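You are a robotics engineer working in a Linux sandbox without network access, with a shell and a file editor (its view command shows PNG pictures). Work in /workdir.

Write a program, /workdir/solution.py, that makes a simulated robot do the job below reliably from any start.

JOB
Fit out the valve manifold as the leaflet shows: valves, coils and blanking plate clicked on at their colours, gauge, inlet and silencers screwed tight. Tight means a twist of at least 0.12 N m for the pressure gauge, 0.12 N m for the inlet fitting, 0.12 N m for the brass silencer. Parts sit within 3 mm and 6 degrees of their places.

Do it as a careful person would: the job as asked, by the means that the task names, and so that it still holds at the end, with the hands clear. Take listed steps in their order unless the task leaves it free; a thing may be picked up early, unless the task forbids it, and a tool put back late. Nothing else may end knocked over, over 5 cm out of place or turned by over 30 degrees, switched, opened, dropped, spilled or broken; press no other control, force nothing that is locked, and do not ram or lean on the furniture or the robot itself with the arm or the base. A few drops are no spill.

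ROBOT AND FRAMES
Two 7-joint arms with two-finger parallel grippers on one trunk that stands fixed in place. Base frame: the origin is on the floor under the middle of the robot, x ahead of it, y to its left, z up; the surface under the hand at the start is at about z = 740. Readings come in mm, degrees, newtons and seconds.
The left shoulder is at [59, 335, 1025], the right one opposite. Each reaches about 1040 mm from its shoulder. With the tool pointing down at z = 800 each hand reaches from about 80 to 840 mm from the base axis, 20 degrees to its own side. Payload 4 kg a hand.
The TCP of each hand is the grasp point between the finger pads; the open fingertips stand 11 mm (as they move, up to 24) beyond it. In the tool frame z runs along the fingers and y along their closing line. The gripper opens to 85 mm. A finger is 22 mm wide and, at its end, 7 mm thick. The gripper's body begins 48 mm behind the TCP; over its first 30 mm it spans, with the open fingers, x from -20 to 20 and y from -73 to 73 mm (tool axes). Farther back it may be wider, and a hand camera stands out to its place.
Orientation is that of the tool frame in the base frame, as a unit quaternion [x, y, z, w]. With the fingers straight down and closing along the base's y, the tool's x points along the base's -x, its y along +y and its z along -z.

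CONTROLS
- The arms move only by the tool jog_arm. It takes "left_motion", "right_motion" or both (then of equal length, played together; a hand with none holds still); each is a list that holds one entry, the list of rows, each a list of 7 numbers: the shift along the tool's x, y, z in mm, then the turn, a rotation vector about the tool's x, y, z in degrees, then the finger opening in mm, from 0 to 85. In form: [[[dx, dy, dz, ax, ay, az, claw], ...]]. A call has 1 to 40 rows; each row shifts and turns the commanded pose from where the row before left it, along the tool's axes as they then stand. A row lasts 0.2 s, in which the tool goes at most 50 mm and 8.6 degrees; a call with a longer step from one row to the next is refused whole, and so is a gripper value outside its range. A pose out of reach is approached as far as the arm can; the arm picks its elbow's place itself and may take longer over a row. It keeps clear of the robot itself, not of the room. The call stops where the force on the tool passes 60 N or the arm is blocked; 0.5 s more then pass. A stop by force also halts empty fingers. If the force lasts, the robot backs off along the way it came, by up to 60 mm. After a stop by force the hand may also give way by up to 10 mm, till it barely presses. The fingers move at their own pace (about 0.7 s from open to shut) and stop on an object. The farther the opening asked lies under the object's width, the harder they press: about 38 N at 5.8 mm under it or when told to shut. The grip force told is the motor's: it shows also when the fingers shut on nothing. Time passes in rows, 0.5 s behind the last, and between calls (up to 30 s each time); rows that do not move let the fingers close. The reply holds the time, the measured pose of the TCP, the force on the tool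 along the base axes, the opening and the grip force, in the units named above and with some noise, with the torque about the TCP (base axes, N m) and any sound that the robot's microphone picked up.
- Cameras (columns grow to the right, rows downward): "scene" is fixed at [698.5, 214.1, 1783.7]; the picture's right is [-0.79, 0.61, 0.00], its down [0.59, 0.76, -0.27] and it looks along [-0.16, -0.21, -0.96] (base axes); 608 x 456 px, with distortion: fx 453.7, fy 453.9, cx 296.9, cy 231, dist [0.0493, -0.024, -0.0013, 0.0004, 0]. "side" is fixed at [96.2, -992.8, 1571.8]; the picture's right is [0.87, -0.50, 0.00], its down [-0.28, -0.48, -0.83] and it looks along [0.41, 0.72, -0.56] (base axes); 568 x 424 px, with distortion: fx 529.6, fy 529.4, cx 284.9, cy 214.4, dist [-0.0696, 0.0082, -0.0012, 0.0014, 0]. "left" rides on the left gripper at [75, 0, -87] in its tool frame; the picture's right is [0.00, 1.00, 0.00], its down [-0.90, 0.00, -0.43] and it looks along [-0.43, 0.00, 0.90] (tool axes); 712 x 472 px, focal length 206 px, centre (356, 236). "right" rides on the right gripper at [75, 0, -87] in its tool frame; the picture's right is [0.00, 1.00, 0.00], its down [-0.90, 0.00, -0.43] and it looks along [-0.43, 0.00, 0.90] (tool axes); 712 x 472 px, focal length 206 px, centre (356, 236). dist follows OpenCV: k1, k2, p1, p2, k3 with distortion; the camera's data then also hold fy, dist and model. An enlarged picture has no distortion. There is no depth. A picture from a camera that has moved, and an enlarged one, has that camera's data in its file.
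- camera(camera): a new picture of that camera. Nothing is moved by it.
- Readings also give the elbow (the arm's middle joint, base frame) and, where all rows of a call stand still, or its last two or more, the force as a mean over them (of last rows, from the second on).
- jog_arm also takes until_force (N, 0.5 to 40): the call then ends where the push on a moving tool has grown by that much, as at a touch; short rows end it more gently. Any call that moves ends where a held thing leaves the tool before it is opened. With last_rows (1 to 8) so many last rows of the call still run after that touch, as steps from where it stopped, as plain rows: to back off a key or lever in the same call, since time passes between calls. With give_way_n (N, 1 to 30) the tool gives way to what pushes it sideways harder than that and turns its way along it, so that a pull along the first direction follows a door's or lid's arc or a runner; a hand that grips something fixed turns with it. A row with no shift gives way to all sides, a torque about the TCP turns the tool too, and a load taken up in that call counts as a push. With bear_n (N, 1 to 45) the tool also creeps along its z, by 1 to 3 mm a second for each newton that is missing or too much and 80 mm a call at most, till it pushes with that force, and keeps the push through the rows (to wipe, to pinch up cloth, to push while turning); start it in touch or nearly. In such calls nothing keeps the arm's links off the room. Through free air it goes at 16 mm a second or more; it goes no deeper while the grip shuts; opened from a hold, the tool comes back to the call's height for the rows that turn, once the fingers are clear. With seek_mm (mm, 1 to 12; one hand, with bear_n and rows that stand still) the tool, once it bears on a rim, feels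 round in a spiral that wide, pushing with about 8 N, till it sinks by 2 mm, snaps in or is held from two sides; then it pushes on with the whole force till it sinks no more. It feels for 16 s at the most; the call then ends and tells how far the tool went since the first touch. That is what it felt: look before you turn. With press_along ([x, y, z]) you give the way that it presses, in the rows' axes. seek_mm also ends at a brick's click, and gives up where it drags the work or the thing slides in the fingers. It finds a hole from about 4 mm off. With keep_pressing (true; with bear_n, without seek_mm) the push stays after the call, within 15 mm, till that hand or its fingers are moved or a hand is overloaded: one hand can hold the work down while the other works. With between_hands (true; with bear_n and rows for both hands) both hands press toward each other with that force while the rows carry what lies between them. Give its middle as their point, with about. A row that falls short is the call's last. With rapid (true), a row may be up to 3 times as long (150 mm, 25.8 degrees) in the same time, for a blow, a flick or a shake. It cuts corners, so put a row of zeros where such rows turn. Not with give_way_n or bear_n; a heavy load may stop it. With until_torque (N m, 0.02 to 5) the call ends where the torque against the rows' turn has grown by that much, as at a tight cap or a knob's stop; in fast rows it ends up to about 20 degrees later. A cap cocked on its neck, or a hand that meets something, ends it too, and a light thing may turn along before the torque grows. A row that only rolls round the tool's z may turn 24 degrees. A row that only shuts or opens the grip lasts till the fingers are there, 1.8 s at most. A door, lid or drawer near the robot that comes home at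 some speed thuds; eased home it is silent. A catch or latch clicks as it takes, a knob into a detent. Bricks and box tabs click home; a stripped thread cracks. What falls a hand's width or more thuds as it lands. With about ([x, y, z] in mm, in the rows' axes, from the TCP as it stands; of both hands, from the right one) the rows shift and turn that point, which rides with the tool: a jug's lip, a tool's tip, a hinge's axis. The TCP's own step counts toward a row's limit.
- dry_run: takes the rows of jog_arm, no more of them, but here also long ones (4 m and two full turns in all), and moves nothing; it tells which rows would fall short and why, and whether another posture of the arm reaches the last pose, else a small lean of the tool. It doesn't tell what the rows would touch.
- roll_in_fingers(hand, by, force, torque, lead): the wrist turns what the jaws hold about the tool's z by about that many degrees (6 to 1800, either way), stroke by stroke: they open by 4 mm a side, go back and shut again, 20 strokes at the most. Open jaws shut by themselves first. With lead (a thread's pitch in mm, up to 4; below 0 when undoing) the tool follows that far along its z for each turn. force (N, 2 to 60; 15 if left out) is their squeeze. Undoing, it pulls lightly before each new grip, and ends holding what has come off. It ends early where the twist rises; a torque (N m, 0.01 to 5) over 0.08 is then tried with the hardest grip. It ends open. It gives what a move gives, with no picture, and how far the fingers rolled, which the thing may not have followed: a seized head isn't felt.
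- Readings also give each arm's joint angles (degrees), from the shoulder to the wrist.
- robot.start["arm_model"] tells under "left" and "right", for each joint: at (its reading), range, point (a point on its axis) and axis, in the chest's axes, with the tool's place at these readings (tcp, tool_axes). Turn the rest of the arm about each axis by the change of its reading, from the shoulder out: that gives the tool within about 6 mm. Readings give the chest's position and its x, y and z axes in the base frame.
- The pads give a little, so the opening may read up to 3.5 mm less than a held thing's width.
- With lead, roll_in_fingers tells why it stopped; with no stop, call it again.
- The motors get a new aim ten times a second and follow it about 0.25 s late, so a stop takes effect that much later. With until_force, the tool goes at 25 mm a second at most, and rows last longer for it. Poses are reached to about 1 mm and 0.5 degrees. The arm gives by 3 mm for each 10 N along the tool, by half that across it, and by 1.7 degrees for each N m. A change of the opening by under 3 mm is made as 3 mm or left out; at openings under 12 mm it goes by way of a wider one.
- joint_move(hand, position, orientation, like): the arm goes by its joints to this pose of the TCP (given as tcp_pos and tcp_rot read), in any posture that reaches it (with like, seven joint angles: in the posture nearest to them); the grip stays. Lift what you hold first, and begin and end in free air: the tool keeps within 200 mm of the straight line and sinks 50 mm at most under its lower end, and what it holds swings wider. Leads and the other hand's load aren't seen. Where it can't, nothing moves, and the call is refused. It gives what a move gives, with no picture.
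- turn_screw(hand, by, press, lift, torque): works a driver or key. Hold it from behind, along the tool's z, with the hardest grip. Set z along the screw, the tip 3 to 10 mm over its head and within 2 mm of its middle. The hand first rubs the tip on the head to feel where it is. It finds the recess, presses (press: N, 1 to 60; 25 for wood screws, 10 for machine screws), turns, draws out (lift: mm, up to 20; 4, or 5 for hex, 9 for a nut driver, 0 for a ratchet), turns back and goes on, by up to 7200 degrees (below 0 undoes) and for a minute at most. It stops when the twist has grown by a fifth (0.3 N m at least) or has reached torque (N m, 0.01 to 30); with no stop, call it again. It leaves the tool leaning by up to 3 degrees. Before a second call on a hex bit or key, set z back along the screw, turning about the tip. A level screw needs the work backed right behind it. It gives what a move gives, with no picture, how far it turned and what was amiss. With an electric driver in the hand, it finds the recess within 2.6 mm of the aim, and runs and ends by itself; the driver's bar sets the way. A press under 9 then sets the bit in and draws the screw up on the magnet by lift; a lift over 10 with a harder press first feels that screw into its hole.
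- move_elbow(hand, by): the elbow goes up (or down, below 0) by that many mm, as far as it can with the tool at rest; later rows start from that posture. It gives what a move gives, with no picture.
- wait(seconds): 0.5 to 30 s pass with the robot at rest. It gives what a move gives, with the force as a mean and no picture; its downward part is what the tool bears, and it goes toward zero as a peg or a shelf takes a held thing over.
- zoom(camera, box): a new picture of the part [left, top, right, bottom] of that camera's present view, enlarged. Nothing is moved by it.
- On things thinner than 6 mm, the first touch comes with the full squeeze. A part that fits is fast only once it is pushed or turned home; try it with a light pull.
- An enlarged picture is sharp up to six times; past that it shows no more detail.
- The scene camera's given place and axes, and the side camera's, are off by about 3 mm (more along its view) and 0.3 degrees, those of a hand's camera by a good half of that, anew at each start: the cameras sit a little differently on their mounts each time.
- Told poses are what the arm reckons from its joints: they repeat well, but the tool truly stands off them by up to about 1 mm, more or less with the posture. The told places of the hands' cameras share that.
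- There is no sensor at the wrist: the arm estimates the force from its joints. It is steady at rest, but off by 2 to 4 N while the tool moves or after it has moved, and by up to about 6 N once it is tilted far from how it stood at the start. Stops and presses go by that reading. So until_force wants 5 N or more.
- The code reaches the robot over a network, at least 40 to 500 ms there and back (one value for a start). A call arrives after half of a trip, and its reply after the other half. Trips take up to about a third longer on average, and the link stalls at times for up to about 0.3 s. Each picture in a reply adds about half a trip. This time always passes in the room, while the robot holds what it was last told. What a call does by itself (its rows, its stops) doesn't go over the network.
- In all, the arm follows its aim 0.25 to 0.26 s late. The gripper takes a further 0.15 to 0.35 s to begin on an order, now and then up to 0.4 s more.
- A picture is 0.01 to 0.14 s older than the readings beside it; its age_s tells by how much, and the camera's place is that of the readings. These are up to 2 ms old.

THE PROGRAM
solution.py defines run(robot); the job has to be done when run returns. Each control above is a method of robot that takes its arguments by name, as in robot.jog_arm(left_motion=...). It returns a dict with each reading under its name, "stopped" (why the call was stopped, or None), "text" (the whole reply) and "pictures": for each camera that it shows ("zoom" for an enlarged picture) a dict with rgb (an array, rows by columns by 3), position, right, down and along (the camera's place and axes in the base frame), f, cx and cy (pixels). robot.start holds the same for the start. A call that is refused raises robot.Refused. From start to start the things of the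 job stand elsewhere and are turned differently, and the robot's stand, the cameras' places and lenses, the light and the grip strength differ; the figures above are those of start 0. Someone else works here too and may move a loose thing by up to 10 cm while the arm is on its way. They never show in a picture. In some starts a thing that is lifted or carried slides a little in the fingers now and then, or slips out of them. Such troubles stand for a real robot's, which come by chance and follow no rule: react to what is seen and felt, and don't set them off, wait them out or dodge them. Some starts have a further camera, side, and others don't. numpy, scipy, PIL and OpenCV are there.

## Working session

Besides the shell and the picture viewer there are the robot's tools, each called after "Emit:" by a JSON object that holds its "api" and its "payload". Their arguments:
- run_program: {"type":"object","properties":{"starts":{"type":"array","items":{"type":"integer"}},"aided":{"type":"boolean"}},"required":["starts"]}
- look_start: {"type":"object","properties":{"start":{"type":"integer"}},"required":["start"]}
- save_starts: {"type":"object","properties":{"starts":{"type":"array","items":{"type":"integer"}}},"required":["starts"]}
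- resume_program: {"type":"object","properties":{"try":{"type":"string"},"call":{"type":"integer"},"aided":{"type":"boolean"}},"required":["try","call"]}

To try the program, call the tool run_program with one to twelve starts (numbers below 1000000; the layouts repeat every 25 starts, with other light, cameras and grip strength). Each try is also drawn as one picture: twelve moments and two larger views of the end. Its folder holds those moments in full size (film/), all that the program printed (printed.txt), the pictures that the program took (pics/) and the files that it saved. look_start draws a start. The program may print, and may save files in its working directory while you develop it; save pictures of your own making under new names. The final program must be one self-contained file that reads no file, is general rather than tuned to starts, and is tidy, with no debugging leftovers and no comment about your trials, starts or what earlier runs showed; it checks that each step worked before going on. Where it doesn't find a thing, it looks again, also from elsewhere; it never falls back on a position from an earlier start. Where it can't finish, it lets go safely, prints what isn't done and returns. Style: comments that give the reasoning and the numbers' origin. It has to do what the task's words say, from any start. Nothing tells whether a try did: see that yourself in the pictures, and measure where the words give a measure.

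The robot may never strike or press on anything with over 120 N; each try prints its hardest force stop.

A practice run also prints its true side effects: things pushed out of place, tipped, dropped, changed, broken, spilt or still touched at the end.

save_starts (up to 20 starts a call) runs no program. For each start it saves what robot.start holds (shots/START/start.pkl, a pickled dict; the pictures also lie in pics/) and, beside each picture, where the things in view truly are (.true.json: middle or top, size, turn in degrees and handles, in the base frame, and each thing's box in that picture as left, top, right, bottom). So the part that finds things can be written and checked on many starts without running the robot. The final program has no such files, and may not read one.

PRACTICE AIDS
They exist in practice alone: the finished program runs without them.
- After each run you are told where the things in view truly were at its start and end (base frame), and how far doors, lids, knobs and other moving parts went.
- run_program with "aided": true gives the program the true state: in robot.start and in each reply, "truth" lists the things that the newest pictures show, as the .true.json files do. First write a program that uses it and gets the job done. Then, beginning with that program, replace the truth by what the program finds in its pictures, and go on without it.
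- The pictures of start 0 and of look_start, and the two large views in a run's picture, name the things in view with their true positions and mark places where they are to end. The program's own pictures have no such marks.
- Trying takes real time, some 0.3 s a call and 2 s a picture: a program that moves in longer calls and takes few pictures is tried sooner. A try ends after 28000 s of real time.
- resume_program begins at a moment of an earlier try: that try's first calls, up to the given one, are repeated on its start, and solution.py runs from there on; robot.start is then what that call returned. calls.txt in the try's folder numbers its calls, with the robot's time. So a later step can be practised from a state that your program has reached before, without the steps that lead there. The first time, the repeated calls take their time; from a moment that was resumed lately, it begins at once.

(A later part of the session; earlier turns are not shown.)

```bash
cd /workdir && cat src/d_arm.py src/e_plan.py
```

```text
# ------------------------------------------------------------------ moving an arm

DOWN = pose(np.c_[-X, Y, -Z])
# The hand camera in the tool frame and its lens, from the robot's data.
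LENS = pose(np.c_[Y, (-0.903, 0, -0.43), (-0.43, 0, 0.903)], (75, 0, -87))
FOCAL, FRAME = 206.0, np.array((712, 472))
WIDE = (146, 0, 566, 278)       # the part of the camera's frame that the open fingers leave free
UPPER_ARM, FOREARM, WRIST = 421, 314, 310      # lengths between the joints of the arm model
OPEN = 85
HAND = np.array([corner for box in hand_boxes(0, OPEN) for corner in product(*box.T)])
# Pressing down, the arm gives 1 mm for 1.35 N and is pushed 0.24 mm outward meanwhile.
STIFFNESS, CREEP = 1.35, 0.24


def ramp(value, easy, limit):
    """A cost that is 0 up to `easy`, 1 at `limit`, and endless beyond."""
    share = np.maximum((value - easy) / (limit - easy), 0)
    return np.where(share > 1, np.inf, share ** 2)


class Arm:
    def __init__(self, robot, side):
        self.robot, self.side = robot, side
        self.outward = Y if side == "left" else -Y
        chest = pose(np.transpose(robot.start["chest axes"]), robot.start["chest position"])
        self.shoulder = apply(chest, robot.start["arm_model"][side]["point"][1])
        self.claw = OPEN
        self.tint, self.lens_error, self.calibrated = None, np.zeros(3), False
        self.clicked = self.popped = False
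        self.read(robot.start)

    def read(self, reply):
        def reading(name):
            return np.array(reply[f"{self.side}_{name}"], float)

        self.pose = pose(Rotation.from_quat(reading("tcp_rot")).as_matrix(), reading("tcp_pos"))
        self.force, self.width = reading("contact_force"), float(reading("width"))
        self.elbow, self.joints = reading("elbow"), reading("joint angles")
        self.clicked |= "snap" in str(reply.get("heard"))
        self.popped |= "pop" in str(reply.get("heard"))
        return reply

    def call(self, control, **arguments):
        try:
            return self.read(getattr(self.robot, control)(**arguments))
        except self.robot.Refused as refusal:
            raise Setback(f"{control} was refused: {refusal}") from refusal

    def posture(self, tools):
        """Where elbow and wrist are at these poses: the elbow keeps up and 20 degrees outward."""
        wrist = tools[..., :3, 3] - WRIST * tools[..., :3, 2]
        length = norm(wrist - self.shoulder, axis=-1, keepdims=True)
        ahead, lean = (wrist - self.shoulder) / length, Z + 0.35 * self.outward
        along = (UPPER_ARM ** 2 - FOREARM ** 2 + length ** 2) / (2 * length)
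        aside = unit(lean - ahead * (ahead @ lean)[..., None])
        out = np.sqrt(np.maximum(UPPER_ARM ** 2 - along ** 2, 0))
        return self.shoulder + ahead * along + aside * out, wrist

    def wrist_angles(self, tools):
        """The wrist's bend and its roll about the tool's z, which ends at +-175."""
        elbow, wrist = self.posture(tools)
        forearm, fingers = unit(wrist - elbow), tools[..., :3, 2]
        hinge = np.cross(fingers, forearm) * np.copysign(1, self.joints[5])
        bend = np.arctan2(norm(hinge, axis=-1), (forearm * fingers).sum(-1))
        roll = np.arctan2((hinge * tools[..., :3, 0]).sum(-1), (hinge * tools[..., :3, 1]).sum(-1))
        return np.degrees(bend), np.degrees(roll)

    def strain(self, tools):
        """How near these poses are to the arm's limits; endless where it can't get there."""
        wrist = self.posture(tools)[1]
        length = norm(wrist - self.shoulder, axis=-1)
        bend, roll = self.wrist_angles(tools)
        return (0.5 * ramp(length, 670, 726) + 0.5 * ramp(-length, -380, -300)
                + 0.5 * ramp(bend, 90, 110) + ramp(-bend, -45, -18)     # a straight wrist may flip
                + 0.6 * ramp(abs(roll), 115, 160)
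                + ramp(-wrist[..., 0], -350, -230)                      # clear of the trunk
                + ramp(-wrist @ self.outward, -50, 480))                # and little across it

    def motion(self, poses):
        rows = [[*step[:3, 3].tolist(), *turn_of(step).tolist(), float(self.claw)]
                for step in (inv(a) @ b for a, b in zip(poses, poses[1:]))]
        return {f"{self.side}_motion": [rows]}

    def reaches(self, path):
        try:
            reply = self.robot.dry_run(**self.motion([self.pose, *path]))
        except self.robot.Refused:
            return False
        return not str(reply.get(f"{self.side} hand would fall short")).startswith("row")

    def follow(self, path, pace=45.0, rest=0, **options):
        """Go straight from pose to pose at `pace` mm a row; give the reason if stopped."""
        poses = [self.pose]
        for end in path:
            start = poses[-1]
            distance, angle = gap(start, end)
            count = int(max(distance / pace, angle / 8.0)) + 1      # a row may turn 8.6 degrees
            poses += [shift((end - start)[:3, 3] * t) @ start @ turn(turn_of(inv(start) @ end) * t)
                      for t in np.arange(1, count + 1) / count]
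        poses += poses[-1:] * rest
        for first in range(0, len(poses) - 1, 40):
            reply = self.call("jog_arm", **self.motion(poses[first:first + 41]), **options)
            if "left the tool" in str(reply["stopped"]):
                raise Setback("it slipped out of the fingers")
            if reply["stopped"]:
                return reply["stopped"]
        return None

    def nudge(self, by, **options):
        return self.follow([shift(by) @ self.pose], rest=1, **options)

    def settle(self, target, within=0.6):
        """Go to a pose nearby and take out what the arm falls short."""
        for _ in range(3):
            distance, angle = gap(self.pose, target)
            if distance < within and angle < 0.6:
                break
            # Each move adds a scatter of about 0.4 mm, so a small miss is not made up in full.
            spare = (self.pose - target)[:3, 3] * 0.3 * (distance < 2)
            self.follow([shift(spare) @ target], pace=15, rest=2)

    def feel_down(self, target):
        """Go to a pose below; stop at a touch. Give how far short the tool ended."""
        free = self.force
        for _ in range(2):
            # The force reading drifts as the arm moves, so a stop is not always a touch.
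            if not self.follow([target], pace=5, rest=1, until_force=8) or norm(self.force - free) > 6:
                break
        return self.pose[2, 3] - target[2, 3]

    def grip(self, opening):
        self.claw = min(opening, OPEN)
        if abs(self.claw - self.width) > 1:
            self.follow([self.pose])

    def press(self, force, depth):
        """Push down in short steps until the force, the depth or a click; then let the push go.

        Gives how far down the tool went.
        """
        start, free, ordered = self.pose[:3, 3], self.force, np.zeros(3)
        inward = unit((self.shoulder - start) * (1, 1, 0))
        self.clicked = False
        for _ in range(20):
            load, sunk = self.force - free, start[2] - self.pose[2, 3]
            if load[2] > force - 1 or sunk > depth - 0.3 or self.clicked:
                break
            down = np.clip(min((force - load[2]) / STIFFNESS, depth - sunk), 1.5, 5)
            step = -Z * down
            if load[2] > 5:                 # it bears: keep the push from turning sideways
                step = step + CREEP * down * inward + 0.1 * load * (1, 1, 0)
            ordered += step
            if self.nudge(step):
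                return start[2] - self.pose[2, 3]
        sunk = start[2] - self.pose[2, 3]
        self.nudge(self.pose[:3, 3] - start - ordered)
        return sunk

    def routes(self, target, floor, load):
        """Ways to a place over the target that keep hand and load above `floor`, best first."""
        points = np.vstack([HAND, *load])

        def lifted(tool):
            placed = apply(tool, points)
            return shift(0, 0, max((floor(placed) - placed[:, 2]).max(), 0)) @ tool

        # An orientation is a lean from straight down and a roll. The roll goes the way round
        # that keeps the last joint off its ends; the right arm's joints count the other way.
        start = self.pose
        leans = [turn_of(swing(-Z, tool[:3, 2])) for tool in (start, target)]
        rolls = [turn_of(inv(turn(lean) @ DOWN) @ tool)[2] for lean, tool in zip(leans, (start, target))]
        wanted = self.wrist_angles(target)[1] - self.joints[6] * self.outward[1]
        roll = wanted + (rolls[1] - rolls[0] - wanted + 180) % 360 - 180

        def route(roll, bow):
            count = int(max(gap(start, target)[0] / 90, abs(roll) / 24, norm(leans[1] - leans[0]) / 16)) + 1
            return [lifted(shift(start[:3, 3] * (1 - t) + target[:3, 3] * t)
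                           @ turn(leans[0] * (1 - t) ** bow + leans[1] * t ** bow)
                           @ DOWN @ turn(Z * (rolls[0] + roll * t)))
                    for t in np.linspace(0, 1, count + 1)]

        # With a bow the hand straightens up on the way, which keeps the wrist bent.
        routes = sorted((route(roll, bow) for bow in (1, 2, 3)),
                        key=lambda path: np.minimum(self.strain(np.array(path)), 3).round(1).sum())
        return [*routes, route(roll - 360 * np.sign(roll), 2)]

    def travel(self, target, floor, load=()):
        """Rise, cross, and stop over the target."""
        for strayed in (140, 0):
            # Left to itself the elbow wanders; at the top of its swing it is clear of everything.
            if norm(self.elbow - self.posture(self.pose)[0]) > strayed:
                self.follow(self.routes(target, floor, load)[0][:1])
                self.call("move_elbow", hand=self.side, by=300)
            for path in self.routes(target, floor, load):
                if self.reaches([*path, target]):
                    # Should a load slip, it flies and rolls less far from a slow hand.
                    stopped = self.follow(path, pace=22 if len(load) else 45, rest=1)
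                    if stopped:
                        raise Setback(f"the {self.side} arm was stopped: {stopped}")
                    self.settle(path[-1], within=2)
                    return
        raise Setback(f"the {self.side} arm can't reach the pose")

    def picture(self, points=None):
        """An enlarged picture of those points, or else a wide one."""
        box = WIDE
        if points is not None:
            local = apply(inv(self.pose @ LENS), points)
            pixels = np.clip(FRAME / 2 + FOCAL * local[:, :2] / np.maximum(local[:, 2:], 1), 0, FRAME)
            # Pictures are sharp up to six times.
            size = FRAME * np.clip((np.ptp(pixels, axis=0) / FRAME).max(), 1 / 6, 1)
            corner = np.clip((pixels.min(0) + pixels.max(0) - size) / 2, 0, FRAME - size)
            box = np.rint([*corner, *(corner + size)]).astype(int).tolist()
        shot = self.robot.zoom(camera=self.side, box=list(box))["pictures"]["zoom"]
        rgb = np.ascontiguousarray(shot["rgb"], np.uint8)
        if self.tint is None:       # the first picture is a wide one, and mostly table
            self.tint = np.median(rgb.reshape(-1, 3), axis=0)
        eye = pose(np.c_[shot["right"], shot["down"], shot["along"]],
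                   shot["position"] + self.pose[:3, :3] @ self.lens_error)
        return Picture(rgb, eye, shot["f"], np.array((shot["cx"], shot["cy"])) - 0.5, self.tint)

    def calibrate(self):
        """The camera sits a few mm off its told place; the open pads show by how much."""
        if self.tint is None:
            self.picture()
        shape = pads(self.width)
        picture = self.picture(apply(self.pose, shape.corners * 1.15))
        seen, quality = fit(picture, shape, self.pose, (3, 3, 3, 0, 0, 0), (), self.pose[:3, :3], 5)
        if quality > 0.45:
            self.lens_error, self.calibrated = -(inv(self.pose) @ seen)[:3, 3], True

    def body(self):
        return hand_shape(self.width), self.pose


# ------------------------------------------------------------------ choosing grasps

ROOMY, TIGHT = 16, 8        # by how much the fingers open wider than the part
HOVER = 90                  # about how high over a grasp the hand crosses


def surface(box, spacing):
    grid = np.stack(np.meshgrid(*(np.linspace(low, high, int((high - low) / spacing) + 2)
                                  for low, high in box.T)), -1).reshape(-1, 3)
    return grid[(np.isclose(grid, box[0]) | np.isclose(grid, box[1])).any(1)]


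@cache
def hand_points(width, slack):
    """Points on the fingers, close together, and on the rest of the hand, farther apart."""
    boxes = hand_boxes(width, min(width + slack, OPEN))
    fingers = [surface(box, 6) for box in boxes[:4]]
    rest = [surface(box, 18) for box in boxes[4:-1]] + [surface(boxes[-1], 60)]
    return np.float32(np.vstack(fingers)), np.float32(np.vstack(rest))


class Relief:
    """The height of whatever stands on the table, on a 1 mm grid."""
    CORNER, SIZE = np.array((100, -900)), (1000, 1800)

    def __init__(self, table, ground, bodies):
        self.table, self.grown = table, {}
        self.heights = np.float32(ground(np.indices(self.SIZE).transpose(1, 2, 0) + self.CORNER)).copy()
        solids = [apply(place, corners) for shape, place in bodies for _, corners in shape.solids]
        for points in sorted(solids, key=lambda points: points[:, 2].max()):
            hull = cv2.convexHull(np.float32(points[:, 1::-1] - self.CORNER[::-1]))[:, 0]
            fill(self.heights, hull, float(points[:, 2].max()))
        self.room = cv2.distanceTransform(np.uint8(self.heights < table + 1), cv2.DIST_L2, 5)

    def cells(self, points):
        return tuple(np.clip(points[..., k] - np.float32(self.CORNER[k] - 0.5), 0, self.SIZE[k] - 1)
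                     .astype(np.int32) for k in (0, 1))

    def at(self, points, margin=0):
        """The greatest height within `margin` of each point."""
        if margin not in self.grown:
            kernel = cv2.getStructuringElement(cv2.MORPH_ELLIPSE, (2 * margin + 1,) * 2)
            self.grown[margin] = cv2.dilate(self.heights, kernel)
        return self.grown[margin][self.cells(points)]

    def admits(self, tools, width, slack, barely=False):
        """Which poses the hand can come down to; nothing overhangs, so the way is free too."""
        fingers, rest = hand_points(width, slack)
        free = np.ones(len(tools), bool)
        # A plan keeps some room in hand; once the part is held and measured, less will do.
        checks = (((fingers, 1, -1), (rest, 4, 0)) if barely
                  else ((fingers, 4 if slack == ROOMY else 2, 0.8), (rest, 9, 4)))
        for points, margin, headroom in checks:
            for batch in np.array_split(np.nonzero(free)[0], len(tools) // 2000 + 1):
                some = np.float32(tools[batch])
                placed = (some[:, :3, :3] @ points.T + some[:, :3, 3:]).transpose(0, 2, 1)
                free[batch] = (placed[..., 2] > self.at(placed, margin) + headroom).all(1)
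        return free

    def free_spots(self, radius):
        """Bare places in front of the robot where a part can be put down: right, middle, left."""
        spots = []
        for side in (-200, 0, 200):
            grid = np.array(list(product(range(370, 540, 10), range(side - 90, side + 100, 10))))
            space = self.room[self.cells(grid)]
            best = np.argmax(np.minimum(space, 90) - 0.2 * norm(grid - (450, side), axis=1))
            if space[best] > radius + 10:
                spots.append(np.r_[grid[best], self.table])
        return spots


@cache
def grasps(shape):
    """Every way to hold the part: tool poses in its frame, their widths, and their costs."""
    found = []
    for grip in shape.grips:
        across, boxes = np.roll(grip.axis, 1), hand_boxes(grip.width, grip.width + ROOMY)
        for angle, side, (rank, depth), aside in product(
                np.arange(0, 360, 7.5), (1, -1), enumerate(grip.depths), grip.asides):
            y, z = side * grip.axis, turn(grip.axis * angle)[:3, :3] @ across
            tool = pose(np.c_[np.cross(y, z), y, z], grip.point) @ shift(aside, 0, depth - tip(grip.width))
            # No bit of the part may be where the fingers or the palm are.
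            local = apply(inv(tool), shape.corners)
            if not any(((local > low + 0.5) & (local < high - 0.5)).all(1).any() for low, high in boxes):
                found.append((tool, grip.width, grip.cost + 0.05 * rank + 0.03 * abs(aside)))
    return tuple(np.array(column) for column in zip(*found))


def lean_of(tools):
    """The sine of the fingers' angle from straight down."""
    return norm(tools[..., :2, 2], axis=-1)


def penalty(shunned, arm, tools):
    """What went wrong once is made dearer: the same arm within 25 mm and 30 degrees."""
    return sum(0.7 * ((norm(tools[..., :3, 3] - tool[:3, 3], axis=-1) < 25)
                      & (np.einsum("...ij,ij", tools[..., :3, :3], tool[:3, :3]) > 2.7))
               for other, tool in shunned if other is arm)


@dataclass
class Step:
    """One pick and place."""
    arm: Arm
    tool: np.ndarray        # where the tool takes the part
    held: np.ndarray        # the part's pose in the tool frame
    width: float
    slack: float
    target: np.ndarray      # where the part is put
    final: bool             # whether that is its seat


class Planner:
    """Finds the cheapest chain of picks that brings a part from where it lies to its goal.

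    A grasp that is free at two poses of the part links them. Each pick costs 1, and awkward or
    cramped ones more; free spots on the table serve to turn the part or to change hands.
    """

    def __init__(self, arms, relief, shape, goal, shunned):
        self.arms, self.relief, self.shape, self.shunned = arms, relief, shape, shunned
        self.tools, self.widths, self.own_cost = grasps(shape)
        self.goals = self.alike(goal, ROUND if shape.sides > 1 else 1)
        # The last pick decides how true the part goes in: it should be a firm and upright one,
        # with the camera on the upper side: from below it would see the seat only edge on.
        tools = self.goals[:, None] @ self.tools
        view = 0.15 * lean_of(tools) + 1.8 * np.maximum(-tools[..., 2, 0], 0)
        self.finish = self.costs(self.goals) + self.own_cost + view[:, None]
        self.stages = self.detour = None

    @staticmethod
    def alike(place, count):
        return np.array([place @ turn(Z * 360 * k / count) for k in range(count)])

    def costs(self, places):
        """The cost of each grasp by each arm with the part at each place; endless if not free."""
        costs = np.full((len(places), len(self.arms), len(self.tools)), np.inf, np.float32)
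        ups = np.einsum("pi,gij->pgj", places[:, 2, :3], self.tools[:, :3, :3])
        # The jaws close about level, and past 55 degrees of lean the hand meets the table.
        sound = (abs(ups[..., 1]) < 0.35) & (ups[..., 2] < -0.57)
        for width in np.unique(self.widths):
            place, grasp = np.nonzero(sound & (self.widths == width))
            tools = places[place] @ self.tools[grasp]
            cost = np.array([arm.strain(shift(0, 0, HOVER) @ tools) + arm.strain(tools) / 2
                             + penalty(self.shunned, arm, tools) for arm in self.arms])
            cost += 2 * abs(tools[:, 2, 1]) + 0.12 * lean_of(tools)
            for slack, price in ((TIGHT, np.inf), (ROOMY, 0.25)):
                left = np.nonzero(np.isfinite(cost.min(0)))[0]
                cost[:, left[~self.relief.admits(tools[left], width, slack)]] += price
            costs[place, :, grasp] = cost.T
        return costs

    def plan_detours(self):
        rests = self.shape.rests[:len(self.shape.steady)]
        self.stages = np.array([shift(spot) @ turn(Z * yaw) @ rest for spot, rest, yaw in product(
            self.relief.free_spots(self.shape.radius), rests, range(0, 360, 30))]).reshape(-1, 4, 4)
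        costs = self.costs(self.stages)
        way = norm(self.stages[:, :3, 3] - self.goals[0, :3, 3], axis=1) / 3000
        onward = self.finish.min(0)
        for _ in range(2):
            worth = 1 + way + (costs + self.own_cost + onward).min((1, 2))
            self.detour = costs + worth[:, None, None]
            onward = np.minimum(onward, self.detour.min(0, initial=np.inf))

    def first_step(self, place, like=None):
        """The first pick of the best chain, or None; `like` is a step to keep to if about as good."""
        places = self.alike(place, self.shape.sides)
        costs = self.costs(places) + self.own_cost
        if like:
            tools = places[:, None] @ self.tools
            near = np.einsum("pgij,ij->pg", tools[..., :3, :3], like.tool[:3, :3]) > 2.9
            costs[:, self.arms.index(like.arm)] -= 0.3 * near
        onward = direct = self.finish.min(0)
        if (costs + direct).min() > 1 and self.stages is None:
            self.plan_detours()
        if self.stages is not None:
            onward = np.minimum(direct, self.detour.min(0, initial=np.inf))
        if not np.isfinite((costs + onward).min()):
            return None
        variant, arm, grasp = np.unravel_index(np.argmin(costs + onward), costs.shape)
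        final = direct[arm, grasp] <= onward[arm, grasp]
        targets, prices = (self.goals, self.finish) if final else (self.stages, self.detour)
        tool, width = places[variant] @ self.tools[grasp], self.widths[grasp]
        slack = ROOMY if self.relief.admits(tool[None], width, ROOMY)[0] else TIGHT
        return Step(self.arms[arm], tool, inv(self.tools[grasp]), width, slack,
                    targets[np.argmin(prices[:, arm, grasp])], final)


def plan_shove(arms, around, including, shape, place, shunned):
    """A straight push with shut fingers that takes a wedged part into the open: arm, from, to.

    `around` is the relief without the part, `including` the one with it.
    """
    corners, middle = apply(place, shape.corners), apply(place, shape.middle)
    bottom, top = corners[:, 2].min(), corners[:, 2].max()
    options = []
    for heading in range(0, 360, 15):
        frame = shift(*middle[:2], bottom + tip(0)) @ turn(Z * heading)
        way = frame[:3, 0]
        # The part itself must be free to go that way; a little scraping is allowed for.
        swept = corners + np.multiply.outer((15, 30, 45), way)[:, None]
        scraping = np.mean(around.at(swept) > swept[..., 2] + 2)
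        room = min(around.room[around.cells(middle + 45 * way)], shape.radius + 25)
        for back, aside, height, roll in product(range(20, 60, 8), (0, 8, -8, 16, -16), (4, 9, 14, 20),
                                                 range(0, 360, 90)):
            if scraping < 0.05 and bottom + height < top - 4:
                ends = [frame @ shift(x, aside, height) @ DOWN @ turn(Z * roll) for x in (-back, 12)]
                options.append((300 * scraping - room + abs(aside) + height / 2 + back / 20, *ends))
    if not options:
        raise Setback("there is no room to take it")
    costs, starts, ends = map(np.array, zip(*options))
    costs = np.array([costs + 30 * (arm.strain(starts) + arm.strain(ends) + penalty(shunned, arm, starts))
                      for arm in arms])
    for relief, t in ((including, 0), *((around, t) for t in (0.25, 0.5, 0.75, 1))):
        left = np.nonzero(np.isfinite(costs.min(0)))[0]
        costs[:, left[~relief.admits(starts[left] * (1 - t) + ends[left] * t, 0, 0)]] = np.inf
    if not np.isfinite(costs.min()):
        raise Setback("there is no room to take it")
    arm, best = np.unravel_index(np.argmin(costs), costs.shape)
    return arms[arm], starts[best], ends[best]
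```

```bash
cd /workdir && cat src/f_job.py | head -330
```

```text
# ------------------------------------------------------------------ the job

TIGHTENING = 0.3            # N m: well over the 0.12 asked, as the arm's torque reading is rough
PITCH = 1.337               # of the G1/4 threads; 4 mm of it are left when a stud stands in its port
CLICK_FORCE = 40            # push fits take up to 30 N, and the force reading is a few N off
TRIES = 14                  # picks, fastenings and setbacks for one part
# Where the TCP goes to look over the table, as (x, y towards the arm's own side).
LOOKOUTS = ((590, 260), (470, 150), (620, 430), (680, 130), (450, 430))


@dataclass(eq=False)
class Part:
    name: str
    shape: Shape
    seat: tuple             # where its foot ends, in the manifold's frame
    entry: float            # how far above that it first meets the manifold or stem
    proud: float            # how far above that it stands before it is fastened
    spanner: tuple = None   # for a screw: the fingertips' height on it, and its width there
    thumb: tuple = None     # for a push fit: where the fingertips press, and the jaws' axis
    base: "Part" = None     # what it sits on, if not on the manifold
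    place: np.ndarray = None
    turned: float = 0.0     # how far it has been screwed in
    clicked: bool = False
    fast: bool = False
    shunned: list = field(default_factory=list)     # (arm, tool pose) of tries that went wrong

    @contextmanager
    def risking(self, arm, tool):
        """Remember this pose if what is done there goes wrong, so as to try another one."""
        try:
            yield
        except Setback:
            self.shunned.append((arm, tool))
            raise


def parts_in_order():
    """The leaflet's steps: silencers, inlet, gauge, valves, blanking plate, coils."""
    def screw(name, shape, port, spanner):
        return Part(name, shape, (*PORTS[port], DECK - 9), 9, 4, spanner=spanner)

    colours = ("red", "yellow", "green")
    # On a valve the fingertips straddle the ports, clear of where the coil goes.
    valves = [Part(f"{colour} valve", valve(colour), (0, STATIONS[colour], DECK), 8, 1,
                   thumb=((-10, 0, 30), Y)) for colour in colours]
    coils = [Part(f"{colour} coil", coil(colour), (17, STATIONS[colour], DECK + 30), 28, 1,
                  thumb=((0, 0, 26), X), base=base) for colour, base in zip(colours, valves)]
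    plate = Part("blanking plate", PLATE, (0, STATIONS["black"], DECK), 8, 1, thumb=((-5, 0, 16), X))
    return [screw("rear silencer", SILENCER, "rear", (13, 21)),
            screw("front silencer", SILENCER, "front", (13, 21)),
            screw("inlet fitting", INLET, "inlet", (14, 22)),
            screw("pressure gauge", GAUGE, "gauge", (24, 40)), *valves, plate, *coils]


class Job:
    def __init__(self, robot):
        self.arms = [Arm(robot, "left"), Arm(robot, "right")]
        self.parts = parts_in_order()
        self.table = 740.0          # as told; measured once the manifold is found
        self.manifold = np.eye(4)
        self.leaflet = NO_LEAFLET
        self.fixtures = []          # (shape, pose) of what is fixed to the table
        self.perches = []           # where a part's foot can be: in a hole or on a stem

    # ---- what is where

    def known(self, without=None):
        return [(part.shape, part.place) for part in self.parts
                if part is not without and part.place is not None]

    def seat(self, part):
        return self.manifold @ shift(part.seat)

    def seated(self, part):
        """Whether the part stands in its seat, fastened or not."""
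        if part.place is None:
            return False
        error = inv(self.seat(part)) @ part.place
        square = error[2, 2] if part.shape.sides > 1 else min(error[0, 0], error[2, 2])
        return (norm(error[:2, 3]) < 4.5 and -3 < error[2, 3] < part.proud + 3
                and square > np.cos(np.radians(6)))

    def ground(self, points):
        """The height of the table, or of the leaflet: it leans back by more than 1 in 3."""
        local = (points[..., :2] - self.manifold[:2, 3]) @ self.manifold[:2, :2]
        foot, right, left = self.leaflet
        beside = np.maximum(np.maximum(right - local[..., 1], local[..., 1] - left) - 50, 0)
        return self.table + np.clip(3 * (local[..., 0] - foot + 3) - 10 * beside, 0, 300)

    def floor(self, points):
        """How low the hand and its load may be on their way: over a valve stem, mounted or not."""
        tops = [apply(place, shape.corners)[:, 2].max() for shape, place in self.known()]
        return np.maximum(max([self.table + 58, *tops]), self.ground(points)) + 15

    def relief(self, without=None):
        return Relief(self.table, self.ground, self.fixtures + self.known(without))

    def levels_under(self, picture, pixel, relief):
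        """The usual heights for a thing seen at that pixel to stand at, and those after a fall."""
        usual = [self.table]
        for shape, place in self.fixtures:
            size = shape.solids[0][1].max(0)
            spot = apply(inv(place), picture.on_level(pixel, self.table + size[2] + 15))
            if (abs(spot[:2]) < size[:2] + 5).all():
                usual.append(self.table + size[2])
        usual += [perch[2] for perch in self.perches
                  if norm(picture.on_level(pixel, perch[2] + 20)[:2] - perch[:2]) < 15]
        odd = [level for level in self.table + np.array((8, 20, 36, 48, 58))
               if relief.at(picture.on_level(pixel, level + 12), 30) > level - 2]
        return usual, odd

    def recognise(self, arm, shape, near, part=None):
        """Take a close picture round that point; give the shape's pose there, or None."""
        picture = arm.picture(near + (shape.radius + 14) * np.r_[np.eye(3), -np.eye(3)])
        if not picture.shows(near):
            return None
        covers = [arm.body(), *((other.shape, other.place) for other in self.parts
                                if part and other.base is part and self.seated(other))]
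        found = locate(picture, shape, near, self.levels_under(picture, picture.project(near), self.relief(part)),
                       self.fixtures + self.known(part), covers, part and part.place)
        return found.place if found.quality > 0.38 and found.score > 1.0 else None

    def spot(self, views, shape, part=None):
        """Find the shape in wide pictures, and make sure of it in a close one."""
        candidates, relief = [], self.relief(part)
        for arm, picture in views:
            gains = evidence(picture, self.fixtures + self.known(part))
            pixels = blobs(picture, gains[INDEX[shape.key]], 10, 60)
            # The leaflet pictures the same parts, and farther out lie the neighbours' things.
            points = picture.on_level(pixels, self.table + 10)
            local = apply(inv(self.manifold), points)
            ours = (self.ground(points) < self.table + 20) & (abs(local[:, :2]) < (330, 570)).all(1)
            for pixel in pixels[ours][:6]:
                usual, odd = self.levels_under(picture, pixel, relief)
                for level in usual + odd[-1:]:
                    guesses = resting_guesses(picture, gains, shape, pixel, level, shape.radius * 0.8)
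                    candidates.append((*guesses[0], arm))
        refuted = []
        for score, place, arm in sorted(candidates, key=lambda candidate: -candidate[0]):
            middle = apply(place, shape.middle)
            if score < 300 or len(refuted) == 3:
                break
            if not any(other is arm and norm(middle - point) < 15 for other, point in refuted):
                found = self.recognise(arm, shape, middle, part)
                if found is not None:
                    return found
                refuted.append((arm, middle))
        return None

    def lookouts(self):
        """A wide picture from each hand, from one pair of places after the other."""
        for x, y in LOOKOUTS:
            for arm in self.arms:
                self.stand(arm, X * x + arm.outward * y + Z * (self.table + 380))
            for arm in self.arms:
                if not arm.calibrated:
                    arm.calibrate()
            yield [(arm, arm.picture()) for arm in self.arms]

    def find_fixtures(self):
        for views in self.lookouts():
            score, self.manifold = max((find_manifold(picture, self.table) for _, picture in views),
                                       key=lambda found: found[0])
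            if score > 0.3 and all(arm.calibrated for arm in self.arms):
                break
        if score <= 0.3:
            raise Setback("the manifold is not in sight")
        self.fixtures = [(MANIFOLD, self.manifold)]
        self.leaflet = find_leaflet([picture for _, picture in views], self.manifold)
        holder = self.spot(views, HOLDER)
        # Each hand measures its end of the manifold from close by.
        close = []
        for arm in self.arms:
            end = apply(self.manifold, arm.outward * 70)
            self.use(arm)
            self.stand(arm, end - X * 30 + Z * 160)
            picture = arm.picture(end + np.c_[oblong(110, 260), np.full(8, DECK)])
            place, quality = fit(picture, MANIFOLD, self.manifold, (4, 4, 4, 0, 0, 1), [arm.body()])
            if quality > 0.5:
                close.append(place)
        if close:
            close = np.array(close)
            self.manifold = shift(close[:, :3, 3].mean(0)) @ turn(turn_of(close).mean(0))
        self.table = self.manifold[2, 3]
        self.fixtures = [(MANIFOLD, self.manifold)]
        self.perches = [self.seat(part)[:3, 3] + Z * part.proud for part in self.parts
                        if part.shape.sides > 1]
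        if holder is not None:
            holder[2, 3] = self.table
            self.fixtures.append((HOLDER, holder))
            self.perches += [apply(holder, (*at, 7)) for at in HOLDER_HOLES]

    def survey(self):
        """Find all loose parts anew, looking again from elsewhere while any is missing."""
        loose = [part for part in self.parts if not self.seated(part)]
        for part in loose:
            part.place = None
        # The big and gaudy ones first: what is found no longer misleads the search for the rest.
        loose.sort(key=lambda part: (part.shape.key in ("black", "blue"), -part.shape.radius))
        for views in self.lookouts():
            for part in loose:
                if part.place is None:
                    part.place = self.spot(views, part.shape, part)
            if all(part.place is not None for part in loose):
                break
        # The silencers are alike: the one nearer to the rear port goes there.
        rear, front = self.parts[:2]
        if rear in loose and front in loose:
            rear.place, front.place = sorted((rear.place, front.place), key=lambda place: (
                np.inf if place is None else gap(place, self.seat(rear))[0]))

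    def look_at(self, arm, part):
        """Measure the part from where the hand hovers; it may have been moved meanwhile."""
        arm.grip(OPEN)
        part.place = self.recognise(arm, part.shape, apply(part.place, part.shape.middle), part)
        if part.place is None:
            raise Setback("it is no longer where it was")

    def look_in_hand(self, part, step, also=()):
        """Measure how the part sits in the fingers now; give the picture."""
        arm, shape = step.arm, part.shape
        if arm.width < step.width - 6:
            raise Setback("it slipped out of the fingers")
        expected = arm.pose @ step.held
        corners = apply(expected, shape.middle + (shape.corners - shape.middle) * 1.5)
        picture = arm.picture(np.vstack([corners, *also]))
        best = fit_held(picture, shape, arm.pose, step.held, [arm.body()])
        if best.quality < 0.28:
            raise Setback("it doesn't sit in the fingers as it should")
        if shape is PLATE and step.final and gap(
                by_label(picture, best.place, [arm.body()], best.place), best.place)[1] > 90:
            raise Setback("it is the wrong way round")
        step.held = inv(arm.pose) @ best.place
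        return picture

    # ---- moving

    def stand(self, arm, place, splay=18):
        """Bring the empty hand there, pointing down and turned by `splay` off the wrist's limit."""
        away = place - arm.shoulder
        heading = np.degrees(np.arctan2(away[1], away[0])) + splay * arm.outward[1]
        target = shift(place) @ turn(Z * heading) @ DOWN
        if gap(arm.pose, target)[0] > 3:
            arm.travel(target, self.floor)
        arm.grip(OPEN)

    def park(self, arm):
        self.stand(arm, X * 400 + arm.outward * 480 + Z * (self.table + 320), splay=70)

    def use(self, arm):
        for other in self.arms:
            if other is not arm:
                self.park(other)

    def approach(self, arm, tool, opening):
        """Lower the empty fingers to that pose."""
        arm.claw = min(opening, OPEN)
        arm.travel(tool, self.floor)
        if arm.feel_down(tool) > 3:
            raise Setback("the fingers met something on the way down")
        arm.settle(tool, within=0.8)

    def carry(self, part):
        """Take the part one step on: to its seat, or to a spot from where that can be done."""
        relief = self.relief(part)
        goal = shift(0, 0, part.proud) @ self.seat(part)
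        planner = Planner(self.arms, relief, part.shape, goal, part.shunned)
        step = planner.first_step(part.place)
        # The last look should be from right over the grasp, as the camera's errors are least there.
        for _ in range(3):
            if step is None:
                break
            with part.risking(step.arm, step.tool):
                self.use(step.arm)
                step.arm.travel(step.tool, self.floor)
                self.look_at(step.arm, part)
            if self.seated(part):
                return
            looked, step = step, planner.first_step(part.place, like=step)
            if step and step.arm is looked.arm and np.less(gap(looked.tool, step.tool), (15, 25)).all():
                break
        if step is None:
            self.shove(part)
            return
        part.place, part.turned, part.clicked = None, 0.0, False
        with part.risking(step.arm, step.tool):
            self.pick(step)
        with part.risking(step.arm, step.target @ inv(step.held)):
            try:
                (self.insert if step.final else self.put_down)(part, step, relief)
            except Setback:
                self.let_go(step, relief)
                raise

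    def shove(self, part):
        arm, start, end = plan_shove(self.arms, self.relief(part), self.relief(), part.shape,
                                     part.place, part.shunned)
        part.shunned.append((arm, start))
        self.use(arm)
        arm.travel(start, self.floor)
        part.place = None
        self.approach(arm, start, 3)
        arm.follow([end], pace=5, until_force=10)
        arm.nudge(unit((start - end)[:3, 3]) * 3)

    def pick(self, step):
        arm = step.arm
        self.use(arm)
        self.approach(arm, step.tool, step.width + step.slack)
        arm.grip(0)
        # The pads give up to 3.5 mm, and a hexagon may roll from its corners onto its flats.
        if not step.width - 6 < arm.width < step.width + 2.5:
            arm.grip(step.width + step.slack)
            raise Setback("the fingers did not close on it")

    @staticmethod
    def tool_for(part, step, target):
        """The tool pose that brings the held part to the target; a round one turns least."""
        place = step.arm.pose @ step.held
        if part.shape.sides > 1:
            target = pose((swing(place[:3, 2], target[:3, 2]) @ place)[:3, :3], target[:3, 3])
        return target @ inv(step.held)

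    def fly(self, part, step):
        step.arm.travel(step.target @ inv(step.held), self.floor, apply(step.held, part.shape.corners))

    @staticmethod
    def release(step, relief):
```

```bash
cd /workdir && cat src/f_job.py | tail -n +331; cat dev/debug.py
```

```text
        arm = step.arm
        roomy = relief.admits(shift(0, 0, 2) @ arm.pose[None], step.width, ROOMY)[0]
        arm.grip(step.width + (ROOMY if roomy else TIGHT))
        arm.nudge(Z * 45, pace=15)

    def put_down(self, part, step, relief):
        arm = step.arm
        self.fly(part, step)
        self.look_in_hand(part, step)
        # If it has slid up in the fingers, they meet the table first and it drops the rest.
        tools = np.array([shift(0, 0, lift) for lift in range(8)]) @ self.tool_for(part, step, step.target)
        free = relief.admits(tools, step.width, TIGHT, barely=True)
        if not free.any():
            raise Setback("held like this it can't be laid down")
        tool = tools[np.argmax(free)]
        arm.follow([shift(0, 0, arm.pose[2, 3] - tool[2, 3]) @ tool])
        if arm.feel_down(shift(0, 0, 0.3) @ tool) > 4:
            raise Setback("something is on the spot where it was to be put")
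        place = arm.pose @ step.held
        self.release(step, relief)
        levelled = swing(place[:3, :3] @ step.target[2, :3], Z) @ place
        part.place = pose(levelled[:3, :3], (*place[:2, 3], step.target[2, 3]))

    def insert(self, part, step, relief):
        arm = step.arm
        base = part.base or Part("manifold", MANIFOLD, (0, 0, 0), 0, 0)
        self.fly(part, step)
        seat = self.seat(part)
        for _ in range(3):
            if arm.feel_down(shift(0, 0, part.entry + 22) @ self.tool_for(part, step, seat)) > 3:
                raise Setback("something is over its seat")
            # Part and seat are measured in one picture, so the arm's own errors drop out.
            around = seat[:3, 3] + np.c_[oblong(*((80, 30) if part.base else (100, 90))), np.zeros(8)]
            picture = self.look_in_hand(part, step, [around])
            covers = [arm.body(), (part.shape, arm.pose @ step.held), *self.known(base)]
            found, quality = fit(picture, base.shape, self.seat(base), (1.5, 1.5, 1, 0, 0, 0.2), covers,
                                 reach=3)
            if quality > 0.28:
                seat = found @ shift(np.subtract(part.seat, base.seat))
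            tool = self.tool_for(part, step, seat)
            # A coil is led 10 mm on and slides the rest: held, it could lever its valve off.
            end = shift(0, 0, max(part.proud, part.entry - 10)) @ tool
            if not relief.admits(end[None], step.width, TIGHT, barely=True)[0]:
                raise Setback("held like this it can't be put in")
            arm.settle(shift(0, 0, part.entry + 2.5) @ tool)
            depth = arm.pose[2, 3] - end[2, 3]
            # 14 N slide a part down a chamfer, but not through the fingers.
            if arm.press(14, depth + 0.5) > depth - 2.5:
                break
            arm.nudge(Z * (tool[2, 3] + part.entry + 24 - arm.pose[2, 3]), pace=10)
        else:
            raise Setback("it doesn't go in")
        self.release(step, relief)
        part.clicked = arm.clicked
        part.place = pose((tool @ step.held)[:3, :3], self.seat(part)[:3, 3] + Z * part.proud)

    def let_go(self, step, relief):
        """Set whatever the hand holds down on a bare spot, as it is, and draw back."""
        arm = step.arm
        if arm.claw == 0 and arm.width > 5:
            # How the part hangs is not known, so all within 45 mm of the fingertips is kept clear.
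            load = Z * tip(arm.width) + 45 * np.r_[np.eye(3), -np.eye(3)]
            # The nearest spot comes first, unless the trouble was right there.
            for spot in sorted(relief.free_spots(45),
                               key=lambda spot: (norm((spot - arm.pose[:3, 3])[:2]) - 60) % 2000):
                with suppress(Setback):
                    arm.travel(pose(arm.pose[:3, :3], spot + Z * 25), self.floor, load)
                    break
            arm.feel_down(shift(0, 0, self.table + 15 - arm.pose[2, 3]) @ arm.pose)
            arm.nudge(Z * 1.5)
        arm.grip(max(arm.width, step.width) + ROOMY)
        arm.nudge(Z * 45, pace=15)

    # ---- fastening

    def fastening_pose(self, part, arms):
        """The easiest arm and upright tool pose for screwing or pressing the seated part."""
        place = part.place
        if part.spanner:
            point, opening, axis, turns = Z * part.spanner[0], part.spanner[1], Y, range(0, 360, 60)
            frame = swing(place[:3, 2], Z) @ place
        else:
            (point, axis), opening, turns, frame = part.thumb, 13, (0, 180), self.manifold
        tools = [pose(frame[:3, :3], place[:3, 3]) @ shift(point) @ turn(Z * angle)
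                 @ pose(np.c_[np.cross(axis, -Z), axis, -Z]) @ shift(0, 0, -tip(opening)) for angle in turns]

        def cost(option):
            arm, tool = option
            distance, angle = gap(arm.pose, tool)
            return arm.strain(tool) + penalty(part.shunned, arm, tool) + distance / 3000 + angle / 1000

        return min(product(arms, tools), key=cost)

    def fasten(self, part):
        """Look at the part from above, then screw it tight or press it home."""
        arm, tool = self.fastening_pose(part, self.arms)
        with part.risking(arm, tool):
            self.use(arm)
            arm.travel(tool, self.floor)
            self.look_at(arm, part)
            if not self.seated(part):
                raise Setback("it is not in its seat")
            # The manifold's measure and this one are about equally good.
            part.place[:3, 3] = (part.place[:3, 3] + self.seat(part)[:3, 3] + Z * part.proud) / 2
            (self.screw if part.spanner else self.click)(part, *self.fastening_pose(part, [arm]))
        part.place = pose(part.place[:3, :3], self.seat(part)[:3, 3])
        part.fast = True

    def screw(self, part, arm, tool):
        def roll(by, **options):
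            reply = arm.call("roll_in_fingers", hand=arm.side, by=by, force=15,
                             lead=PITCH * float(np.sign(by)), **options)
            part.turned += np.sign(by) * abs(reply["fingers rolled"])
            return reply["stopped"]

        self.approach(arm, tool, part.spanner[1] + 12)
        # A call ends after some strokes without a stop; the thread takes three turns.
        stopped = roll(1800, torque=TIGHTENING) or roll(1800, torque=TIGHTENING) or roll(720, torque=TIGHTENING)
        tight = "torque asked" in str(stopped)
        jammed = tight and part.turned * PITCH / 360 < part.proud - 1.5
        if jammed:
            roll(-int(part.turned) - 90)
            part.turned = 0.0
            arm.grip(part.spanner[1] + 12)
        arm.nudge(Z * 45, pace=15)
        if jammed or not tight:
            raise Setback("it jammed before it was down" if jammed else "it did not come tight")

    def click(self, part, arm, tool):
        self.approach(arm, shift(0, 0, 4) @ tool, 13)
        arm.press(CLICK_FORCE, 10)
        part.clicked |= arm.clicked
        arm.nudge(Z * 45, pace=15)
        if not part.clicked:
            raise Setback("it did not click")

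    # ---- the whole

    def advance(self, part):
        """Do the next thing that the part needs."""
        if part.place is None:
            self.survey()
        if part.place is None:
            raise Setback("it is nowhere in sight")
        if self.seated(part):
            self.fasten(part)
            print(f"{part.name}: done")
        else:
            self.carry(part)

    def heed_pops(self):
        """A pop is a push fit coming loose. Which one isn't known, so all are pressed again."""
        for arm in self.arms:
            if arm.popped:
                print("Something popped loose.")
                arm.popped = False
                for part in self.parts:
                    part.fast &= part.thumb is None

    def work(self):
        self.find_fixtures()
        # A second round takes up what was left over, as the table is emptier by then.
        for _ in range(2):
            tries = Counter()
            while due := [part for part in self.parts if not part.fast and tries[part] < TRIES
                          and (part.base is None or part.base.fast)]:
                part = due[0]
                tries[part] += 1
                try:
                    self.advance(part)
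                except Setback as setback:
                    print(f"{part.name}: {setback}")
                    tries[part] += 4 * ("nowhere" in str(setback))
                self.heed_pops()


def run(robot):
    job = Job(robot)
    try:
        job.work()
    except Setback as setback:
        print(f"Stopped: {setback}")
    for arm in job.arms:
        with suppress(Setback):
            job.park(arm)
    missing = [part.name for part in job.parts if not part.fast]
    print("Not done: " + ", ".join(missing) if missing else "The manifold is fitted out.")


# ===== development add-on (not part of the final program)
import time as _time, traceback as _tb, pickle as _pk
np.set_printoptions(precision=1, suppress=True, linewidth=220)
_D = dict(t=0.0, n=0, truth=[], calls=0, depth=0, pics=[], last=None)
_LOG = open('log.txt', 'w')
def _log(*a):
    _LOG.write('%6.1f #%-4d' % (_D['t'], _D['calls']) + '  ' * _D['depth'] + ' '.join(str(x) for x in a) + '\n'); _LOG.flush()
_print = print
def print(*a):
    _log('>>', *a)
    if 'done' not in a[0] or 'Not' in a[0]: _print('%.0f' % _D['t'], *a)
def _P(T):
    return '%s z%s x%s' % (T[:3, 3], (T[:3, 2] * 100).round().astype(int), (T[:3, 0] * 100).round().astype(int))
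class _Proxy:
    def __init__(s, r): s._r = r; s.start = r.start; s.Refused = r.Refused; _D['t'] = r.start['t']
    def __getattr__(s, name):
        f = getattr(s._r, name)
        def g(**k):
            rep = f(**k); _D['calls'] += 1
            _D['t'] = rep.get('t', _D['t'])
            if rep.get('truth') is not None: _D['truth'] = rep['truth']
            if name == 'dry_run':
                short = [v for kk, v in rep.items() if 'short' in kk]
                if 'row' in str(short): _log('dry', str(rep['text'])[:300].replace('\n', ' | '))
            elif name == 'zoom': pass
            else:
                side = k.get('hand') or ('left' if 'left_motion' in k else 'right')
                if name == 'wait': side = 'left'
                rows = k.get(side + '_motion', [[]])[0]
                _log('.', name[:4], side[0], len(rows), {a: b for a, b in k.items() if 'motion' not in a and a != 'hand'} or '', np.array(rep[side + '_tcp_pos']), 'F', np.array(rep[side + '_contact_force']), 'w', rep[side + '_width'],
                     *(['STOP', rep['stopped']] if rep.get('stopped') else []), *(['HEARD', rep['heard']] if rep.get('heard') else []),
                     *(['rolled', rep.get('fingers rolled'), rep.get('strokes')] if name.startswith('roll') else []),
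                     )
            return rep
        return g
def _overlay(pic, bodies, name):
    im = pic.rgb.copy()
    for sh, pl in bodies:
        if pl is None: continue
        try: P, N, i, o = edge_points(pic, sh, pl, np.zeros(pic.rgb.shape[:2], np.uint8))
        except Exception: continue
        for p in pic.project(P): cv2.circle(im, tuple(np.rint(p * 8).astype(int).tolist()), 7, (255, 0, 255), -1, cv2.LINE_AA, 3)
    fn = 'o%03d_%s.jpg' % (_D['n'], name.replace(' ', '_')); _D['n'] += 1
    cv2.imwrite(fn, im[..., ::-1]); return fn
def _err(shape, name, place):
    if place is None: return 'NONE'
    m = apply(place, shape.middle); tr = _D['truth']
    if isinstance(tr, dict): tr = tr.get('things', [])
    c = [t for t in tr if t['name'].split()[-1] == name.split()[-1] and ('silencer' in name or t['name'] == name)]
    if not c: return ''
    t = min(c, key=lambda t: norm(np.array(t['centre']) - m))
    return 'ERR %s truth tilt %s yaw %s' % (m - t['centre'], t.get('tilt'), t.get('yaw'))
_pic = Arm.picture
def _picture(self, *a, **k):
    p = _pic(self, *a, **k); _D['last'] = p
    _D['pics'].append(dict(n=_D['n'], call=_D['calls'], side=self.side, eye=p.eye, focal=p.focal, centre=p.centre, tint=p.tint, tool=self.pose, width=self.width, truth=_D['truth'],
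                           png=cv2.imencode('.png', p.rgb)[1]))
    return p
Arm.picture = _picture
def _wrap(cls, name, after=None):
    f = getattr(cls, name, None)
    if f is None: return
    def g(self, *a, **k):
        _log(name, *[x.name if isinstance(x, Part) else x.side if isinstance(x, Arm) else '' for x in a]); _D['depth'] += 1
        try:
            r = f(self, *a, **k)
            if after: after(self, r, *a, **k)
            return r
        except Setback as e:
            if name in ('look_in_hand',) and _D['last'] is not None: _log(_overlay(_D['last'], [(a[0].shape, a[1].arm.pose @ a[1].held)], 'FAIL_' + name))
            raise
        finally: _D['depth'] -= 1
    setattr(cls, name, g)
def _a_rec(self, r, arm, shape, near, part=None, expected=None, **k):
    nm = part.name if part else 'holder'
    _log('->', 'near', near, _P(r) if r is not None else None, _err(shape, nm, r), _D.get('qs'), _overlay(_D['last'], [(shape, r)], nm))
def _a_hand(self, r, part, step, *a, **k):
    pl = step.arm.pose @ step.held
    _log('->', _P(pl), 'held', _P(step.held), _err(part.shape, part.name, pl), _D.get('qs'), _overlay(_D['last'], [(part.shape, pl), (MANIFOLD, self.manifold)], 'hand_' + part.name))
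def _a_step(self, s, *a, **k):
    if s is None: return _log('-> no step')
    _log('->', s.arm.side, 'w', s.width, s.slack, 'final' if s.final else 'stage', 'tool', _P(s.tool), 'to', _P(s.target @ inv(s.held)))
def _a_fix(self, r, *a, **k):
    _log('-> manifold', _P(self.manifold), turn_of(self.manifold), [(_P(p)) for _, p in self.fixtures[1:]], [a.lens_error for a in self.arms],
         self.leaflet)
_wrap(Job, 'recognise', _a_rec); _wrap(Job, 'look_in_hand', _a_hand); _wrap(Planner, 'first_step', _a_step); _wrap(Job, 'find_fixtures', _a_fix)
for _n in 'survey carry pick put_down insert let_go fasten screw click advance shove'.split(): _wrap(Job, _n)
for _n in 'press feel_down'.split(): _wrap(Arm, _n)
def _a_travel(self, r, *a, **k):
    _log('posture', self.side[0], 'elbow off %.0f' % norm(self.elbow - self.posture(self.pose)[0]), 'dy %.0f' % ((self.elbow - self.posture(self.pose)[0]) @ self.outward), 'roll err %.0f' % (self.joints[6] * self.outward[1] - self.wrist_angles(self.pose)[1]), self.joints.round().astype(int))
_wrap(Arm, 'travel', _a_travel)
_locate = locate
def _nm(sh):
    for n, s in (('brass silencer', SILENCER), ('inlet fitting', INLET), ('pressure gauge', GAUGE), ('blanking plate', PLATE), ('manifold', MANIFOLD), ('holder', HOLDER)):
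        if s is sh: return n
    return sh.key + (' valve' if sh.height == 58 else ' coil')
def locate(picture, shape, near, levels, known, covers, last=None):
    r = _locate(picture, shape, near, levels, known, covers, last)
    _D['pics'][-1]['locate'] = dict(name=_nm(shape), near=near, levels=levels, known=[(_nm(s), p) for s, p in known], covers=[(_nm(s), p) for s, p in covers[1:]], last=last, found=tuple(r))
    _D['qs'] = 'q%.2f/%.2f' % (r.quality, r.score)
    return r
_held = fit_held
def fit_held(picture, shape, tool, held, covers):
    r = _held(picture, shape, tool, held, covers)
    _D['pics'][-1]['held'] = dict(name=_nm(shape), held=held, found=tuple(r)); _D['qs'] = 'q%.2f/%.2f' % (r.quality, r.score)
    return r
if DROPS:
    _ins = Job.insert; _rng = np.random.default_rng(DROPS)
    def _insert(self, part, step, relief):
        if getattr(part, 'dropped', False): return _ins(self, part, step, relief)
        part.dropped = True
        self.fly(part, step)
        _rng = np.random.default_rng(int(abs(step.tool[0, 3]) * 10) + DROPS)
        d = np.r_[_rng.uniform(-55, 40), _rng.uniform(-45, 45) + (40 if 'silencer' in part.name else 0), 0]
        step.arm.nudge(d, pace=20); step.arm.grip(step.width + 20)
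        raise Setback('TEST DROP at %s' % (step.arm.pose @ step.held)[:3, 3])
    Job.insert = _insert
_fit = fit
def fit(picture, shape, place, *a, **k):
    r = _fit(picture, shape, place, *a, **k)
    if shape is MANIFOLD or (shape.height == 58 and a and a[0][5] < 0.5): _log('fit base q%.2f' % r[1], (r[0] - place)[:3, 3])
    return r
_run = run
def run(robot):
    t0 = _time.process_time()
    try: _run(_Proxy(robot))
    except Exception: _log(_tb.format_exc()); _print(_tb.format_exc()[-300:])
    _print('t %.0f calls %d pics %d cpu %.0f' % (_D['t'], _D['calls'], len(_D['pics']), _time.process_time() - t0))
    _pk.dump(_D['pics'], open('pics.pkl', 'wb'))
```

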